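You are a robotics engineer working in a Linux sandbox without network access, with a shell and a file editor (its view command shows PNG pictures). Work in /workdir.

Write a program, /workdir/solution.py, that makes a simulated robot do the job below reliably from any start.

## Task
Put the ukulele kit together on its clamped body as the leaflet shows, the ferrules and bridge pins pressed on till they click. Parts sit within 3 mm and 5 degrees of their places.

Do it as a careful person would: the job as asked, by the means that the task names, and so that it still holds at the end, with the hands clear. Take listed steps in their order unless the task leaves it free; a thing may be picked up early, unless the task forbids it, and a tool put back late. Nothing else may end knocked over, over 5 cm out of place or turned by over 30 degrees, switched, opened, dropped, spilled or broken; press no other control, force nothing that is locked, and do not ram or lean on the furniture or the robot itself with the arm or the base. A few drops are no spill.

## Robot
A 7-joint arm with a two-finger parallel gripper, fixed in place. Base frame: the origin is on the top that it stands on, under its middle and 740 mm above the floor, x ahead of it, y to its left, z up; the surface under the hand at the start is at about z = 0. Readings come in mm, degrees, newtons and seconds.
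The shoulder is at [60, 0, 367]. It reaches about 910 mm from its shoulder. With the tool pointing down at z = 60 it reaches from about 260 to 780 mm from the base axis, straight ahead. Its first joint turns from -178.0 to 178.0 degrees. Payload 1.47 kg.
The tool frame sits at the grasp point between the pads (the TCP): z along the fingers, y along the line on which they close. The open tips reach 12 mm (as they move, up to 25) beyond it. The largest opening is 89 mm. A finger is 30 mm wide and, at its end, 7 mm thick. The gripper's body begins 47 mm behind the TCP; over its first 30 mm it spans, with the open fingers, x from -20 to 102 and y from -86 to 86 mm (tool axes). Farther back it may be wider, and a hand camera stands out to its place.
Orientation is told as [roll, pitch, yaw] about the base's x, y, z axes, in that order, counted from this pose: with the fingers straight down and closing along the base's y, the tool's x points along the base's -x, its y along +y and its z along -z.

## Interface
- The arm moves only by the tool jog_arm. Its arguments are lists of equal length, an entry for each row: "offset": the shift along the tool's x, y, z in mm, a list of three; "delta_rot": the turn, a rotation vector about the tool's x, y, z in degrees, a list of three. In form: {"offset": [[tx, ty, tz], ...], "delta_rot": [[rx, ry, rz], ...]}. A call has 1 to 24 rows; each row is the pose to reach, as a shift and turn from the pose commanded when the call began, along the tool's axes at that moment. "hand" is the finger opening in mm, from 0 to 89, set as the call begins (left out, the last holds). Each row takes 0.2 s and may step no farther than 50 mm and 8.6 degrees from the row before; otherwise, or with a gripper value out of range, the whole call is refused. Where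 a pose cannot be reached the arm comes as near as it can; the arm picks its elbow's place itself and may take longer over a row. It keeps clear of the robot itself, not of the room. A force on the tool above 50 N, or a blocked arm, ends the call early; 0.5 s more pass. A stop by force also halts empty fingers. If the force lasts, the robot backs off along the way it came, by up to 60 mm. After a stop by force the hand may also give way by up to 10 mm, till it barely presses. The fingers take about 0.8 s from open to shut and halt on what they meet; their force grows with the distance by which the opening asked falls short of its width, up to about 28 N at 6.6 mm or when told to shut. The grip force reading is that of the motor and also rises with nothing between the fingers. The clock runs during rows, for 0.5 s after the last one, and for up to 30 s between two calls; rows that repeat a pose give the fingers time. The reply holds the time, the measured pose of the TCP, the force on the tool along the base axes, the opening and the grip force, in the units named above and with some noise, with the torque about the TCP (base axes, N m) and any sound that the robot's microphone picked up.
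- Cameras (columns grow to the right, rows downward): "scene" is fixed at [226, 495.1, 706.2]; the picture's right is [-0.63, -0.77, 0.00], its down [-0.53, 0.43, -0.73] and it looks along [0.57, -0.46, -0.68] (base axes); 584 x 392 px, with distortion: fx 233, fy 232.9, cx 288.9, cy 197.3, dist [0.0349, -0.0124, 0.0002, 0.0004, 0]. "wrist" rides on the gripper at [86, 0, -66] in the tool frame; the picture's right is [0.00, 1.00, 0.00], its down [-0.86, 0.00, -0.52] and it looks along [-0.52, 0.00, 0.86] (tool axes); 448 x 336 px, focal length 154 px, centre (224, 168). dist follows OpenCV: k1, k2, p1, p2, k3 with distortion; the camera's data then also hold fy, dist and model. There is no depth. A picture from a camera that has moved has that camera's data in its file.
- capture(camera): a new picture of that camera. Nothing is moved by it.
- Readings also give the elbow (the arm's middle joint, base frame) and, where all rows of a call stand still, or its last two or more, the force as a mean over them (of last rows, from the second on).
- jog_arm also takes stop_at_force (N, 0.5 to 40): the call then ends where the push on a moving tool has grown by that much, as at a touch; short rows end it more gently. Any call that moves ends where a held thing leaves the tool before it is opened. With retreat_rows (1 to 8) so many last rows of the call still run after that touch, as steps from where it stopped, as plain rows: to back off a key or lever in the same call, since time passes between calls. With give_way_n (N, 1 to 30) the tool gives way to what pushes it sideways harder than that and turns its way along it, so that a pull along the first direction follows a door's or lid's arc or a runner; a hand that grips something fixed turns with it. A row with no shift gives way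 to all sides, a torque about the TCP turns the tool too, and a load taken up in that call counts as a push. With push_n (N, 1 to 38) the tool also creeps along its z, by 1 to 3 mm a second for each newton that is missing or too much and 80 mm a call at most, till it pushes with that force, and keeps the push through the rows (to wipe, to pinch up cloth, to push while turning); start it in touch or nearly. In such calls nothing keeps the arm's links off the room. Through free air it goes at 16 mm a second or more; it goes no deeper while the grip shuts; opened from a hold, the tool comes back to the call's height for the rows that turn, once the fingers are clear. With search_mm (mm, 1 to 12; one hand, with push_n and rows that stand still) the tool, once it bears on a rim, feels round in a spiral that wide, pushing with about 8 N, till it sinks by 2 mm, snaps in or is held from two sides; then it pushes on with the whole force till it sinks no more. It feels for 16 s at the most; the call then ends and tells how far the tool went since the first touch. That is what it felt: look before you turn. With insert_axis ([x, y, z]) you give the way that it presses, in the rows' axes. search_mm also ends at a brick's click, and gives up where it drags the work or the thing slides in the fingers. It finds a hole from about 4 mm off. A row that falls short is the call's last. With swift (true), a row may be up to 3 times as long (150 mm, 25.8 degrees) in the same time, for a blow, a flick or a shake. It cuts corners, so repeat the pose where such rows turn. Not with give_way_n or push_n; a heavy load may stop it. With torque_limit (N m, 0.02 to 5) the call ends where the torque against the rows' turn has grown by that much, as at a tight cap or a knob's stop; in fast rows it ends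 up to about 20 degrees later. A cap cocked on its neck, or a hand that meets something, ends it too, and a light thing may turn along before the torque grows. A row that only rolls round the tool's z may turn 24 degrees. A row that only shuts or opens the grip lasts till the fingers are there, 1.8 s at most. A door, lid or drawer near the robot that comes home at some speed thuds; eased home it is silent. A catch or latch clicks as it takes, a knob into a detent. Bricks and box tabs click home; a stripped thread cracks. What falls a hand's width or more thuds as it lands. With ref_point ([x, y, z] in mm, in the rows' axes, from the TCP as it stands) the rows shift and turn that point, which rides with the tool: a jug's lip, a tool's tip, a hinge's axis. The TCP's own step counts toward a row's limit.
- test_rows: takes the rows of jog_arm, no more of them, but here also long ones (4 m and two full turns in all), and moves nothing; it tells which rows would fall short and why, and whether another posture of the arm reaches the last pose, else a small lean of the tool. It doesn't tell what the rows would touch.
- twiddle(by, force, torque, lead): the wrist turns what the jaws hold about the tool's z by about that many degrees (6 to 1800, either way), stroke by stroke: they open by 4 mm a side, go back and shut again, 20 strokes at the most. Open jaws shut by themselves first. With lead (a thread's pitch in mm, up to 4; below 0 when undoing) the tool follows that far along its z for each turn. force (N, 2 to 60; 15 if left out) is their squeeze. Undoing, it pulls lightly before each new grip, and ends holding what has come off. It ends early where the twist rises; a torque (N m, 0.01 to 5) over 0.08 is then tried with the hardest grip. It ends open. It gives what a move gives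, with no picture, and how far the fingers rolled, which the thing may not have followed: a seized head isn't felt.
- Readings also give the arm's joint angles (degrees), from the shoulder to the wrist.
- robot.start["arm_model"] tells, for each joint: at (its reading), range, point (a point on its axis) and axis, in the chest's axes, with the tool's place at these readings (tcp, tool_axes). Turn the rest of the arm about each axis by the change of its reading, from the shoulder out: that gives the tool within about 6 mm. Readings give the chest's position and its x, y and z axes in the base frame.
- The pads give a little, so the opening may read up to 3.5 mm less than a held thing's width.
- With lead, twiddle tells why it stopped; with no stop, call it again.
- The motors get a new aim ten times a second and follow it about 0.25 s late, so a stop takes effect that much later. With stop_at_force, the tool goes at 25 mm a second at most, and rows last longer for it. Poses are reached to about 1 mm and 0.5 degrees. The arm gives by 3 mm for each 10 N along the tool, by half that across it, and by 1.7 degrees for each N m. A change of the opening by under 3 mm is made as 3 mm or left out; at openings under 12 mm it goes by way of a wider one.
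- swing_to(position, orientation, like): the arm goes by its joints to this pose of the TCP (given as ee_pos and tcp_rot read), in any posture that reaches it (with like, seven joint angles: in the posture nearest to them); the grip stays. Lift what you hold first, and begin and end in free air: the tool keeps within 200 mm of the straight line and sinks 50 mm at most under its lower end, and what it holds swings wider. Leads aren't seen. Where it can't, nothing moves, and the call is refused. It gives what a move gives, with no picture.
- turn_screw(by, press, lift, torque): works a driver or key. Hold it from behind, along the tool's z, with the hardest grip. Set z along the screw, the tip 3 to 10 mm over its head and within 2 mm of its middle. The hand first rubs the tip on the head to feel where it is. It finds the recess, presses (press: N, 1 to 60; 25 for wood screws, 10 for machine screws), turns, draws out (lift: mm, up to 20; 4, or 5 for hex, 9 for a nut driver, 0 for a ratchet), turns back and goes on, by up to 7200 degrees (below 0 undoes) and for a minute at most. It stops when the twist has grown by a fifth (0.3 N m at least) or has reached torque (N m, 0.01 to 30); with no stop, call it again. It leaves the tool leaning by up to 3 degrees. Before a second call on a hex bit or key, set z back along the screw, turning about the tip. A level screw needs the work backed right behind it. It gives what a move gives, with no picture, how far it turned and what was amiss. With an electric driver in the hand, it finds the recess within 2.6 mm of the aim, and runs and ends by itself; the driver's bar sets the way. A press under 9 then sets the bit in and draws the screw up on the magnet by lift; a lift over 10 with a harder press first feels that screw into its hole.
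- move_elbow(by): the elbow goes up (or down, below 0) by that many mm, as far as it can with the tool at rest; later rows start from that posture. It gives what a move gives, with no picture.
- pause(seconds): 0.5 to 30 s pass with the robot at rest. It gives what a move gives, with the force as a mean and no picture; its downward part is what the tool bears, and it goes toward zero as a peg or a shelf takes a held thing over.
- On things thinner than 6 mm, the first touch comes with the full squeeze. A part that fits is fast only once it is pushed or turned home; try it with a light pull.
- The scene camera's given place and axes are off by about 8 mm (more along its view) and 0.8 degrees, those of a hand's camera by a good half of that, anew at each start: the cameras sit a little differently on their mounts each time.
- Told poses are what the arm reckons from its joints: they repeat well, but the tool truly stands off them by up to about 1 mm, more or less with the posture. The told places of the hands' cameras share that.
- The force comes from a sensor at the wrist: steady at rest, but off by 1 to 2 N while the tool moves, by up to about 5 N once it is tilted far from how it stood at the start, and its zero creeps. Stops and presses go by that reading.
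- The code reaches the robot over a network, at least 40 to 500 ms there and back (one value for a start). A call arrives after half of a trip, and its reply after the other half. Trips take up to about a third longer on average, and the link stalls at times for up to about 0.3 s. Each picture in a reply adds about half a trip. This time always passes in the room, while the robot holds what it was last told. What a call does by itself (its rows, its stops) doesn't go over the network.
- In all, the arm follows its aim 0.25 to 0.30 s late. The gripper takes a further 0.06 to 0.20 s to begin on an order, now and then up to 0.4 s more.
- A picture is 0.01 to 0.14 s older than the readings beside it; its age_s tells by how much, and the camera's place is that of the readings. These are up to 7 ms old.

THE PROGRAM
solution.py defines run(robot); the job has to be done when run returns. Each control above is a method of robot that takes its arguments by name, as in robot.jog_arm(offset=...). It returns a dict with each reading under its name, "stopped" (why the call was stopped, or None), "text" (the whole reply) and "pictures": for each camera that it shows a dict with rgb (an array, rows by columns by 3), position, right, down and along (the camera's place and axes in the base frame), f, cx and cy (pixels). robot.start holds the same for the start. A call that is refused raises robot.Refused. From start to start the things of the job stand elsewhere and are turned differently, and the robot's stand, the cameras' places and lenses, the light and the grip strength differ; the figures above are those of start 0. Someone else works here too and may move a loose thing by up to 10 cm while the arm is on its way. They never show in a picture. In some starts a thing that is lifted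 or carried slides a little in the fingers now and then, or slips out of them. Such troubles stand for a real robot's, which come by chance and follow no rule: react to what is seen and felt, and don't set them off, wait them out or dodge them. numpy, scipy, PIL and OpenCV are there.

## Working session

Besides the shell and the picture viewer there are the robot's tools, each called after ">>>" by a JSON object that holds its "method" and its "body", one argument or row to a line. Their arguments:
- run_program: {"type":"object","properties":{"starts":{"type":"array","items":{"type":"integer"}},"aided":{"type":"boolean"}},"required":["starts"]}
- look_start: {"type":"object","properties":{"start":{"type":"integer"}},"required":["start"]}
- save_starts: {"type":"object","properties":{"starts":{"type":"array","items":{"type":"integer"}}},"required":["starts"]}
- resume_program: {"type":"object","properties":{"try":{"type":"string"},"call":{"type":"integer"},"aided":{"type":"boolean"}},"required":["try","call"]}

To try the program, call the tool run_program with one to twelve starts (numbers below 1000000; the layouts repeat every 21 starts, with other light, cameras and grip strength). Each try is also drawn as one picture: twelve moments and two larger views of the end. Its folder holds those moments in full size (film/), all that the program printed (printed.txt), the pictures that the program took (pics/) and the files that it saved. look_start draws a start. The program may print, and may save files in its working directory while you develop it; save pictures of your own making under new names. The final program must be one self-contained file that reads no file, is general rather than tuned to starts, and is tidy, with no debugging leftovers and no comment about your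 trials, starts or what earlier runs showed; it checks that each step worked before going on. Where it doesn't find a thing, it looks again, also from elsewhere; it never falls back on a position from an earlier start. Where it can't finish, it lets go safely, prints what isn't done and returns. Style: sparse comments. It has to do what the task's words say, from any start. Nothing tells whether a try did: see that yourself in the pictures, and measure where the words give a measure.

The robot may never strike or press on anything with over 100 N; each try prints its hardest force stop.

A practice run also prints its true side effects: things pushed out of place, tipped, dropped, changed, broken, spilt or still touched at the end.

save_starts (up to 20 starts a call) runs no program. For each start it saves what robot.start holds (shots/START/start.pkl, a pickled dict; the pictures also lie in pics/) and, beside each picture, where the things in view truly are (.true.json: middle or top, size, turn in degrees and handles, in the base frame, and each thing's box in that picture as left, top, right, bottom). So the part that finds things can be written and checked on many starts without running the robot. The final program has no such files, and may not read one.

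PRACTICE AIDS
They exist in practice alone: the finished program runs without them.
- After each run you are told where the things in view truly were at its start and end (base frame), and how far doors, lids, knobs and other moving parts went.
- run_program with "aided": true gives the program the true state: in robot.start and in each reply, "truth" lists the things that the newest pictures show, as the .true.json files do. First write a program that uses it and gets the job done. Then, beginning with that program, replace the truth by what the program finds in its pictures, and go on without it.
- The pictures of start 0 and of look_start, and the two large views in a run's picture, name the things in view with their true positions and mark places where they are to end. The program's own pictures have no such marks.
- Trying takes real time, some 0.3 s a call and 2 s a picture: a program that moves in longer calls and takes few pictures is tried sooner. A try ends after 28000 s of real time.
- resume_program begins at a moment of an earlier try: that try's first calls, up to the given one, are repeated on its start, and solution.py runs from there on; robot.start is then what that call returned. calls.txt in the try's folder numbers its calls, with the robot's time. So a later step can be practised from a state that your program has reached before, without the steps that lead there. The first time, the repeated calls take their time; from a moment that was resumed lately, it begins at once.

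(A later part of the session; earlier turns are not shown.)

```bash
cd /workdir; ls; ls runs | tail -8; wc -l src/*
```

```text
__pycache__
ba.py
body18.pkl
build.sh
dev_survey.py
dev_tail.py
ed.py
exp1.py
f1.py
f2.py
f3.py
jig0.pkl
kin.py
lg.sh
lib0.py
lib1.py
meas.py
mont.py
neck18.pkl
off.py
ol.py
pics
res.pkl
runs
sc.py
shots
solution.py
src
src_old1
src_old2
start0
t1.py
t2.py
t3.py
t4.py
t_hand.py
t_lathe.py
v
vis.py
018_start4
018_start6
019_start3
019_start8
020_start3
020_start5
020_start7
020_start8
  156 src/p1_base.py
  273 src/p2_kit.py
   28 src/p2b_steps.py
  268 src/p3_vision.py
  306 src/p4_arm.py
  253 src/p5_job.py
  478 src/p6_job.py
 1762 total
```

```bash
cd /workdir; cat src/p1_base.py src/p2_kit.py src/p2b_steps.py
```

```text
"""Assembles the soprano ukulele kit in the leaflet's order.

Lengths are in mm and angles in degrees. A pose is a 4 x 4 matrix. Every part has its origin on its
top face. The body's origin is the middle of the sound hole, with x towards the tail.
"""
import itertools
import math
from collections import namedtuple

import cv2
import numpy as np
from scipy.interpolate import CubicSpline
from scipy.ndimage import gaussian_filter1d, map_coordinates
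from scipy.spatial.transform import Rotation

X, Y, Z = np.eye(3)


class Trouble(Exception):
    """A step cannot go on as planned."""


class Dropped(Trouble):
    """The held part has left the fingers."""


class Moved(Trouble):
    """A thing is not where it was believed to be."""


class Missing(Trouble):
    """A search has found nothing."""


class Unreachable(Trouble):
    """The arm finds no way to a pose."""


# ---------------------------------------------------------------- poses

def at(x=0.0, y=0.0, z=0.0, yaw=0.0):
    pose = turn(Z * yaw)
    pose[:3, 3] = x, y, z
    return pose


def turn(rotvec):
    pose = np.eye(4)
    pose[:3, :3] = cv2.Rodrigues(np.radians(np.asarray(rotvec, float)))[0]
    return pose


def twist(six):
    return at(*six[:3]) @ turn(six[3:6])


def inv(pose):
    out = np.eye(4)
    out[:3, :3] = pose[:3, :3].T
    out[:3, 3] = -pose[:3, 3] @ pose[:3, :3]
    return out


def apply(pose, points):
    return np.asarray(points, float) @ pose[:3, :3].T + pose[:3, 3]


def rotvec_of(pose):
    return Rotation.from_matrix(pose[:3, :3]).as_rotvec(degrees=True)


def yaw_of(pose):
    return np.degrees(np.arctan2(pose[1, 0] - pose[0, 1], pose[0, 0] + pose[1, 1]))


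def tilt_of(pose):
    return np.degrees(np.arccos(np.clip(pose[2, 2], -1, 1)))


def levelled(pose):
    return at(*pose[:3, 3], yaw_of(pose))


def level_about(pose, point):
    return at(*apply(pose, point), yaw_of(pose)) @ at(*-np.array(point, float))


def gap(a, b):
    """Distance and angle between two poses."""
    step = inv(a) @ b
    return np.linalg.norm(step[:3, 3]), np.linalg.norm(rotvec_of(step))


def wrap(angle):
    return (angle + 180) % 360 - 180


def unit(v):
    return v / np.maximum(np.linalg.norm(v, axis=-1, keepdims=True), 1e-9)


def ramp(value, low, high):
    return np.clip((value - low) / (high - low), 0, 1)


Box = namedtuple("Box", "pose half")


def box(x, y, z, pose=np.eye(4)):
    spans = np.array([x, y, z], float)
    return Box(pose @ at(*spans.mean(1)), np.abs(spans[:, 1] - spans[:, 0]) / 2)


def moved(pose, boxes):
    return [Box(pose @ b.pose, b.half) for b in boxes]


def box_distance(boxes, points):
    """Signed distance from each point to the nearest box."""
    nearest = np.full(len(points), np.inf)
    for b in boxes:
        out = np.abs((points - b.pose[:3, 3]) @ b.pose[:3, :3]) - b.half
        nearest = np.minimum(nearest, np.linalg.norm(np.maximum(out, 0), axis=1) + np.minimum(out.max(1), 0))
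    return nearest


def hidden_by(boxes, eye, points):
    hidden = np.zeros(len(points), bool)
    for b in boxes:
        start = apply(inv(b.pose), eye)
        way = apply(inv(b.pose), points) - start + 1e-9
        near, far = (-b.half - start) / way, (b.half - start) / way
        enter, leave = np.minimum(near, far).max(1), np.maximum(near, far).min(1)
        hidden |= (enter < leave) & (enter < 1) & (leave > 0)
    return hidden


# ---------------------------------------------------------------- the gripper

DOWN = turn(Y * 180)


def tip_depth(opening):
    """How far the fingertips reach beyond the TCP."""
    return np.interp(opening, [0, 8, 20, 30, 40, 60, 75, 89], [24.7, 25.2, 25.5, 25.2, 24.3, 21.0, 17.2, 12.3])


def hand_boxes(opening, grow=0.0):
    tip, half = tip_depth(opening), opening / 2
    boxes = [box((-40, 40), (-56, 56), (-150, -47))]
    for side in (1, -1):
        boxes += [box((-15, 15), (side * half, side * (half + 7)), (tip - 22, tip)),
                  box((-15, 15), (side * half, side * (half + 12)), (tip - 40, tip - 22)),
                  box((-18, 18), (side * half, side * (half + 37)), (tip - 75, tip - 40))]
    return [Box(b.pose, b.half + grow) for b in boxes]


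# ---------------------------------------------------------------- edge models of the kit

EITHER, DARKER, LIGHTER = 0, 1, -1
# An edge sample lies between a face and a wall. It shows where just one of them is turned to the
# camera; a rim shows whenever its face does. A radius makes it the flank of a cylinder.
EDGE = np.dtype([("point", float, 3), ("along", float, 3), ("face", float, 3), ("wall", float, 3),
                 ("beyond", int), ("rim", bool), ("radius", float)])


def edges(point, along, wall, face=Z, beyond=EITHER, rim=False, radius=0.0):
    out = np.zeros(len(point), EDGE)
    for name, value in zip(EDGE.names, (point, along, face, wall, beyond, rim, radius)):
        out[name] = value
    return out


def join(*groups):
    return np.concatenate(groups)


def mirrored(*groups):
    half = join(*groups)
    other = half.copy()
    for name in ("point", "along", "face", "wall"):
        other[name][:, 1] *= -1
    return join(half, other)


def placed(pose, group):
    out = group.copy()
    out["point"] = apply(pose, group["point"])
    for name in ("along", "face", "wall"):
        out[name] = group[name] @ pose[:3, :3].T
    return out


def line(a, b, step):
    a, b = np.array(a, float), np.array(b, float)
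    length = np.linalg.norm(b - a)
    end = min(0.3, 1.5 / length)
    return a + np.outer(np.linspace(end, 1 - end, max(2, int(length / step))), b - a)


def path(corners, z=0.0, step=3.0, **kind):
    """Level edges with the part on their left."""
    out = []
    for a, b in zip(corners, corners[1:]):
        along = unit(np.array([b[0] - a[0], b[1] - a[1], 0.0]))
        out.append(edges(line((*a, z), (*b, z), step), along, np.cross(along, Z), **kind))
    return join(*out)


def oblong(x0, x1, half):
    return [(x0, -half), (x1, -half), (x1, half), (x0, half), (x0, -half)]


def disc(radius, count=24):
    angle = np.linspace(0, 2 * np.pi, count + 1)
    return radius * np.c_[np.cos(angle), np.sin(angle)]


def ring(x, y, z, radius, count, inward=False, **kind):
    out = np.c_[disc(1, count)[:-1], np.zeros(count)]
    return edges(out * radius + (x, y, z), np.cross(Z, out), -out if inward else out, **kind)


def hole(x, y, z, radius, count=12):
    return ring(x, y, z, radius, count, inward=True, beyond=DARKER, rim=True)


def flanks(x, y, heights, radius, **kind):
    points = [(x, y, z) for z in heights]
    return join(*(edges(points, Z, X, radius=side * radius, **kind) for side in (1, -1)))


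def peg(x, y, heights, radius, count=12, **kind):
    low, high = heights
    return join(ring(x, y, high, radius, count, **kind), ring(x, y, low, radius, count, face=-Z, **kind),
                flanks(x, y, np.linspace(low, high, 6)[1:-1], radius, **kind))


def lathe(profile, count=16):
    """The outline of a turned part; its (radius, z) profile runs from the top down."""
    profile = np.array(profile, float)
    normals = unit(np.diff(profile, axis=0))[:, ::-1] * (-1, 1)
    out = np.c_[disc(1, count)[:-1], np.zeros(count)]
    groups = [edges(out * r + Z * z, np.cross(Z, out), out * b[0] + Z * b[1], face=out * a[0] + Z * a[1])
              for (r, z), a, b in zip(profile[1:-1], normals, normals[1:])]
    for a, b, normal in zip(profile, profile[1:], normals):
        if normal[0] > 0.95:
            groups += [flanks(0, 0, [z], r) for r, z in np.linspace(a, b, int((a[1] - b[1]) / 1.5) + 2)[1:-1]]
    return join(*groups)


def block(half_x, half_y, height, step, **kind):
    corners = oblong(-half_x, half_x, half_y)
    uprights = [edges(line((x, y, 0), (x, y, -height), step), Z, np.sign(y) * Y, face=np.sign(x) * X, **kind)
                for x, y in corners[:4]]
    return join(path(corners, 0, step, **kind), path(corners, -height, step, face=-Z, **kind), *uprights)


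def body_outline():
    """Half of the soundboard's outline, from the tail to the mortise."""
    angles = [0, 8, 16, 25, 33, 41, 50, 60, 72, 85, 100, 115, 128, 138, 146, 153, 160, 167, 174, 180]
    radii = [117.4, 118.2, 119.9, 121.8, 121.5, 118.1, 110.0, 97.7, 79.8, 64.0, 55.6, 56.9, 68.3, 91.9,
             109.1, 117.2, 120.0, 120.1, 119.4, 118.9]
    angle = np.arange(0.5, 174, 1.5)
    radius = CubicSpline(angles, radii, bc_type="clamped")(angle)
    return np.c_[47 + radius * np.cos(np.radians(angle)), radius * np.sin(np.radians(angle))]


def both_sides(half):
    return np.r_[half, np.array(half)[::-1] * (1, -1)]


def body_edges():
    points = np.pad(body_outline(), ((0, 0), (0, 1)))
    along = unit(np.gradient(points, axis=0))
    return mirrored(edges(points, along, np.cross(along, Z), beyond=DARKER, rim=True))


def body_slabs():
    x, y = body_outline().T
    cuts = [-72, -62, -48, 10, 40, 60, 80, 130, 148, 158, 165]
    halves = [y[(x > a - 1) & (x < b + 1)].max() for a, b in zip(cuts, cuts[1:])]
    return [box((a, b), (-half, half), (-66, 0)) for a, b, half in zip(cuts, cuts[1:], halves)]


# ---------------------------------------------------------------- the parts

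# The pads meet the part at x, y and reach depth below its top. The camera is on the side of yaw, and the
# pads' middle lies aside of the part in that direction. A lean tips the camera up; with two leans, the
# part is taken at the first and let go at the second, so that it tips over.
Grip = namedtuple("Grip", "x y depth yaw width aside cost leans", defaults=(0, 0, None))
# outline is the footprint for the coarse search and lies_at the height of the origin in the kit.
# The part is the same again after a turn of symmetry. Spare grips only serve to move it to a better place.
Part = namedtuple("Part", "name edges outline tone lies_at boxes symmetry grips spare swing",
                  defaults=(360, (), (), None))
# A fallen part swings upright about its pivot between the pads, while its contact point bears on the
# soundboard's edge, or that far below it. With a lean, the hand starts out leaning over the body.
Swing = namedtuple("Swing", "pivot contact below lean", defaults=(0, 0))
ALL_ROUND = range(0, 360, 30)


def both_ways(x, y, depth, yaw, width, cost=0):
    return [Grip(x, y, depth, yaw + half, width, 0, cost) for half in (0, 180)]


MORTISE = mirrored(path([(-72.5, 7.42), (-55.02, 11.46), (-55.02, 0)], step=2, beyond=DARKER, rim=True))
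SOUND_HOLE = hole(0, 0, 0, 22.9, 40)
BODY_DOWELS = join(*(flanks(107.1, y, np.arange(1, 6, 0.7), 2.5) for y in (34, -34)))
BODY = Part("body", join(body_edges(), MORTISE, SOUND_HOLE), both_sides(body_outline()), "spruce", 65.7, body_slabs())
JIG = [box((-70, 177), (-91, 91), (-66, -56.7)), box((-375, -70), (-40, 40), (-66, -56.7)),
       box((8, 42), (-87, 87), (-66, -35)), box((-372, -350), (-32, 32), (-66, -18))]

POSTS = [(x, y) for x in (-263.6, -221.5) for y in (17.1, -17.1)]
HEAD_TOP, POST_TOP = -7.0, 8.2
HEAD_HALF = [(-185, 19), (-197.3, 28), (-287.5, 31), (-296.5, 23), (-296.5, 0)]
HEAD = join(mirrored(path(HEAD_HALF, HEAD_TOP, 2.5)),
            *(ring(x, y, POST_TOP, 2.25, 10, beyond=DARKER, rim=True) for x, y in POSTS))
SHAFT = join(mirrored(path([(0, 21.5), (-178, 17.4)])),
             *(peg(x, 0, (0, 3), 2.45, 16, beyond=DARKER) for x in (-26.3, -126.3)))
HEEL = mirrored(path([(17, 0), (17, 11), (0, 7), (0, 21.5)], step=2))
NECK = Part("neck", join(HEAD, SHAFT, HEEL), both_sides([(17, 11), (0, 7), (0, 21.5), (-178, 17.4)] + HEAD_HALF),
            "mahogany", 46.1,
            [box((0, 17), (-11, 11), (-40, 0)), box((-30, 0), (-21, 21), (-40, 0)),
             box((-185, -30), (-19, 19), (-20, 0)), box((-297, -185), (-30, 30), (-20, HEAD_TOP)),
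             box((-275, -210), (-49, 49), (-30, -20)),
             *(box((x - 2.5, x + 2.5), (y - 2.5, y + 2.5), (HEAD_TOP, POST_TOP)) for x, y in POSTS)],
            360, [Grip(-105, 0, 12, 0, 38.7), Grip(-105, 0, 12, 180, 38.7, cost=6)])

BOARD_CORNERS = [(-104.5, -17.5), (104.5, -22.4), (104.5, 22.4), (-104.5, 17.5), (-104.5, -17.5)]
BOARD_HOLES = join(hole(-58.6, 0, 0, 2.65, 16), hole(41.4, 0, 0, 2.65, 16))
FRETS = join(*(path([(x + 0.7 * side, -15 * side), (x + 0.7 * side, 15 * side)], 0.9, 6, beyond=DARKER, rim=True)
               for x in 240.5 - 345 * 2 ** (-np.arange(1, 16) / 12) for side in (1, -1)))
FRETBOARD = Part("fretboard", join(path(BOARD_CORNERS), BOARD_HOLES, FRETS), BOARD_CORNERS, "rosewood", 16.6,
                 [box((-104, 104), (-21, 21), (-4.5, 0))], 360, both_ways(-8.6, 0, 3.7, 0, 40))

PIN_HOLES = [(7.0, y) for y in (21, 7, -7, -21)]
SLOT = path(oblong(-9.35, -5.6, 27.5)[::-1], step=2.5, beyond=DARKER, rim=True)
BRIDGE = Part("bridge", join(path(oblong(-15, 15, 42)), hole(0, 34, 0, 2.77), hole(0, -34, 0, 2.77), SLOT,
                             *(hole(x, y, 0, 2.2, 10) for x, y in PIN_HOLES)),
              oblong(-15, 15, 42), "rosewood", 9.0, [box((-15, 15), (-42, 42), (-9, 0))],
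              360, both_ways(0, 0, 7.5, 90, 29.5) + both_ways(0, 0, 7.5, 0, 84, 3))

ROSETTE = Part("rosette", join(ring(0, 0, 0, 26.85, 60), ring(0, 0, -5, 26.85, 60, face=-Z)), disc(27), "maple",
               11.6, [box((-25, 25), (-10, 10), (-11.6, 0), at(yaw=yaw)) for yaw in range(0, 180, 45)],
               30, both_ways(0, 0, 4, 0, 53.8))

NUT = Part("nut", block(2.95, 17.45, 10.2, 1.5), oblong(-2.95, 2.95, 17.45), "bone", 10.2,
           [box((-3, 3), (-17.5, 17.5), (-10.2, 0))], 180, both_ways(0, 0, 4.5, 90, 5.9))
SADDLE = Part("saddle", block(1.5, 26.9, 12, 1.5), oblong(-1.5, 1.5, 26.9), "bone", 12.0,
              [box((-1.5, 1.5), (-27, 27), (-12, 0))], 180,
              [Grip(0, 0, 5.3, 0, 53.8, -7), Grip(0, 0, 5.3, 180, 53.8, 7), *both_ways(0, 0, 5.3, 0, 53.8, 2)])
FERRULE_SHELL = join(lathe([(0, 0), (5.3, 0), (5.95, -1.2), (5.95, -7.5)], 20), lathe([(6.8, -8), (6.8, -9), (0, -9)], 20))
FERRULE = Part("ferrule", join(FERRULE_SHELL, hole(0, 0, 0, 3, 16)), disc(6.3), "brass", 9.0,
               [box((-6.2, 6.2), (-6.2, 6.2), (-9, 0))], 15, [Grip(0, 0, 6.8, yaw, 13.2) for yaw in ALL_ROUND])
PIN = Part("bridge pin", join(lathe([(0, 0), (2.9, 0), (4, -1.5), (4, -9)]), hole(0, 0, 0, 1.5, 8),
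                              lathe([(2, -13), (2, -17.3), (1.4, -18.3), (0, -18.3)])),
           disc(4.15), "bone", 18.5, [box((-4, 4), (-4, 4), (-9.5, 0)), box((-1.5, 1.5), (-1.5, 1.5), (-18.5, -9.5))],
           15, [Grip(0, 0, 7, 90, 8.3, -8), Grip(0, 0, 7, 270, 8.3, 8)])

INSET = path(oblong(46, 108, 36), 3.3, beyond=LIGHTER)
HOLDER = Part("parts holder", join(path(oblong(-114, 114, 42)), INSET), oblong(-114, 114, 42), "beech", 13.0,
              [box((-114, 114), (-42, 42), (-13, 0)), box((46, 108), (-36, 36), (0, 3.3))])
IN_HOLDER = {"ferrule": [at(x, y, 9.1) for x in (-18, 18) for y in (20, -20)],
             "bridge pin": [at(x, y, 10.3) for x in (-58, -94) for y in (20, -20)],
             "nut": [at(58, 0, 10.2)], "saddle": [at(96, 0, 12)]}
# The neck and the fretboard lie on rests, which stay behind.
RESTS = {"neck": [box((-305, 22), (-25, 25), (-46, -40)), box((-305, -255), (-25, 25), (-40, -18))],
         "fretboard": [box((-75, 75), (-16, 16), (-16.6, -4.6))]}


def middle_of(part):
    return np.r_[(np.min(part.outline, 0) + np.max(part.outline, 0)) / 2, 0]


def length_of(part):
    return np.ptp(part.outline, axis=0).max()


def depth_of(part):
    return max(np.abs(b.pose[2, :3]) @ b.half - b.pose[2, 3] for b in part.boxes)


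def side_lie(part):
    """The upright part's frame as seen from the fallen one's, whose x runs from its top to its foot."""
    return at(z=-np.max(part.outline, 0)[0]) @ turn(Y * -90)


def fallen(part, grips, swing=None):
    thickness, width = np.ptp(part.outline, axis=0)
    depth, height, spare = grips[0].depth, depth_of(part), []
    for yaw, aside in itertools.product((0, 180), (0, 10, -10)):
        spare += [Grip(part.boxes[0].half[2], 0, depth, yaw, width, aside),
                  Grip(height / 2, 0, depth, yaw + 90, height, aside, 1)]
    return Part(part.name, placed(side_lie(part), part.edges), oblong(0, height, width / 2), part.tone, thickness,
                moved(side_lie(part), part.boxes), 360, grips, spare, swing)


FALLEN = {lie.name: lie for lie in (
    fallen(FERRULE._replace(edges=FERRULE_SHELL),
           [Grip(4.5, 0, 11.8, 180, 13.2, -3, 0, (-16, 34)), Grip(4.5, 0, 11.8, 0, 13.2, 5, 1, (20, -30))]),
    fallen(PIN, [Grip(3.25, 0, 7.3, 180, 8.3, 11.75)], Swing((3, 0, -4.15), (15, 0, 1.8), 4.5, 30)),
    fallen(NUT, [Grip(8, 0, 5.3, 0, 34.9, 12.75), Grip(8, 0, 5.3, 180, 34.9, -12.75)],
           Swing((10.2, 0, -2.95), (-7, 0, -2.95))),
    fallen(SADDLE, [Grip(9.5, 0, 2.5, 0, 53.8, 12.5), Grip(9.5, 0, 2.5, 180, 53.8, -12.5)],
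           Swing((11.5, 0, -1.5), (-8.3, 0, -1.5))))}
UPSIDE_DOWN = FERRULE._replace(edges=join(placed(at(z=-9) @ turn(X * 180), FERRULE_SHELL), hole(0, 0, 0, 3, 16)),
                               grips=[Grip(0, 0, 8.3, 0, 13.2, -6, 0, (-28, 38))], spare=FERRULE.grips[:1])


def body_rims():
    """Frames on the soundboard's edge where it bulges most, with x pointing outwards."""
    points = body_outline()
    along = np.gradient(points, axis=0)
    rims = [(*points[k], np.degrees(np.arctan2(-along[k, 0], along[k, 1]))) for k in (18, 22, 26, 30, 96, 99, 102)]
    return [at(x, side * y, 0, side * yaw) for x, y, yaw in rims for side in (1, -1)]


def tool_for(grip, lean=0.0):
    """The tool's pose in the part's frame, or None if the pads would pass over the part."""
    tool = at(yaw=grip.yaw + 180) @ turn(Y * lean) @ DOWN
    tip = tip_depth(grip.width)
    along = -grip.aside if grip.aside else -np.clip(0.6 * lean, -9, 9)
    tool[:3, 3] = np.array([grip.x, grip.y, 0]) - apply(tool, (along, 0, tip))
    overhang = -apply(tool, [(15, 0, tip), (-15, 0, tip)])[:, 2].min()
    if overhang > 0.65 * grip.depth > 0 or grip.depth <= 0 and overhang > 2.5:
        return None
    return at(z=overhang - grip.depth) @ tool


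# ---------------------------------------------------------------- the leaflet's steps

# The seat is told in the frame of the base, where the socket's edges show it. The part meets the base
# at entry above the seat, and is in once it is below loose. peek is the tool's shift that bares the
# socket, and rim the one that puts the part beside it. With presses the fingertips push it home.
Step = namedtuple("Step", "name part base seat socket entry loose peek rim presses clicks", defaults=(False,))


def leaflet():
    steps = [Step("neck", NECK, "body", at(-72.6), BODY.edges, 40, 6, (40, 55), None, both_ways(-4, 0, 0, 0, 0))]
    for k, (x, y) in enumerate(POSTS):
        steps.append(Step(f"ferrule {k + 1}", FERRULE, "neck", at(x, y, HEAD_TOP + 9), HEAD, POST_TOP - HEAD_TOP, 7,
                          (-60, 0), (0, 5), [Grip(0, 0, 0, yaw, 9) for yaw in ALL_ROUND], True))
    steps += [
        Step("fretboard", FRETBOARD, "neck", at(-67.7, 0, 4.5), NECK.edges, 4, 2, (0, 50), None,
             both_ways(-8.6, 0, -1.2, 0, 0)),
        Step("nut", NUT, "fretboard", at(-107.7, 0, 5.7), FRETBOARD.edges, 4.5, 2, (-60, 0), (0, 5),
             both_ways(0, 0, 0, 90, 0)),
        Step("rosette", ROSETTE, "body", at(0, 0, 5), BODY.edges, 6.6, 3, (-70, 0), (0, 5), both_ways(0, 0, 0, 0, 0)),
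        Step("bridge", BRIDGE, "body", at(107.1, 0, 9), join(BODY.edges, BODY_DOWELS), 8, 3, (0, 40), None,
             both_ways(0, 0, 0, 90, 0))]
    for k, (x, y) in enumerate(PIN_HOLES):
        steps.append(Step(f"bridge pin {k + 1}", PIN, "bridge", at(x, y, 9.5), BRIDGE.edges, 9, 7.3, (-60, 0), (0, 5),
                          [grip._replace(depth=0, width=0) for grip in PIN.grips], True))
    steps.append(Step("saddle", SADDLE, "bridge", at(-7.47, 0, 6.5), BRIDGE.edges, 5.5, 3, (-60, 0), (6, 0),
                      both_ways(-2, 0, 0, 90, 0)))
    return steps
```

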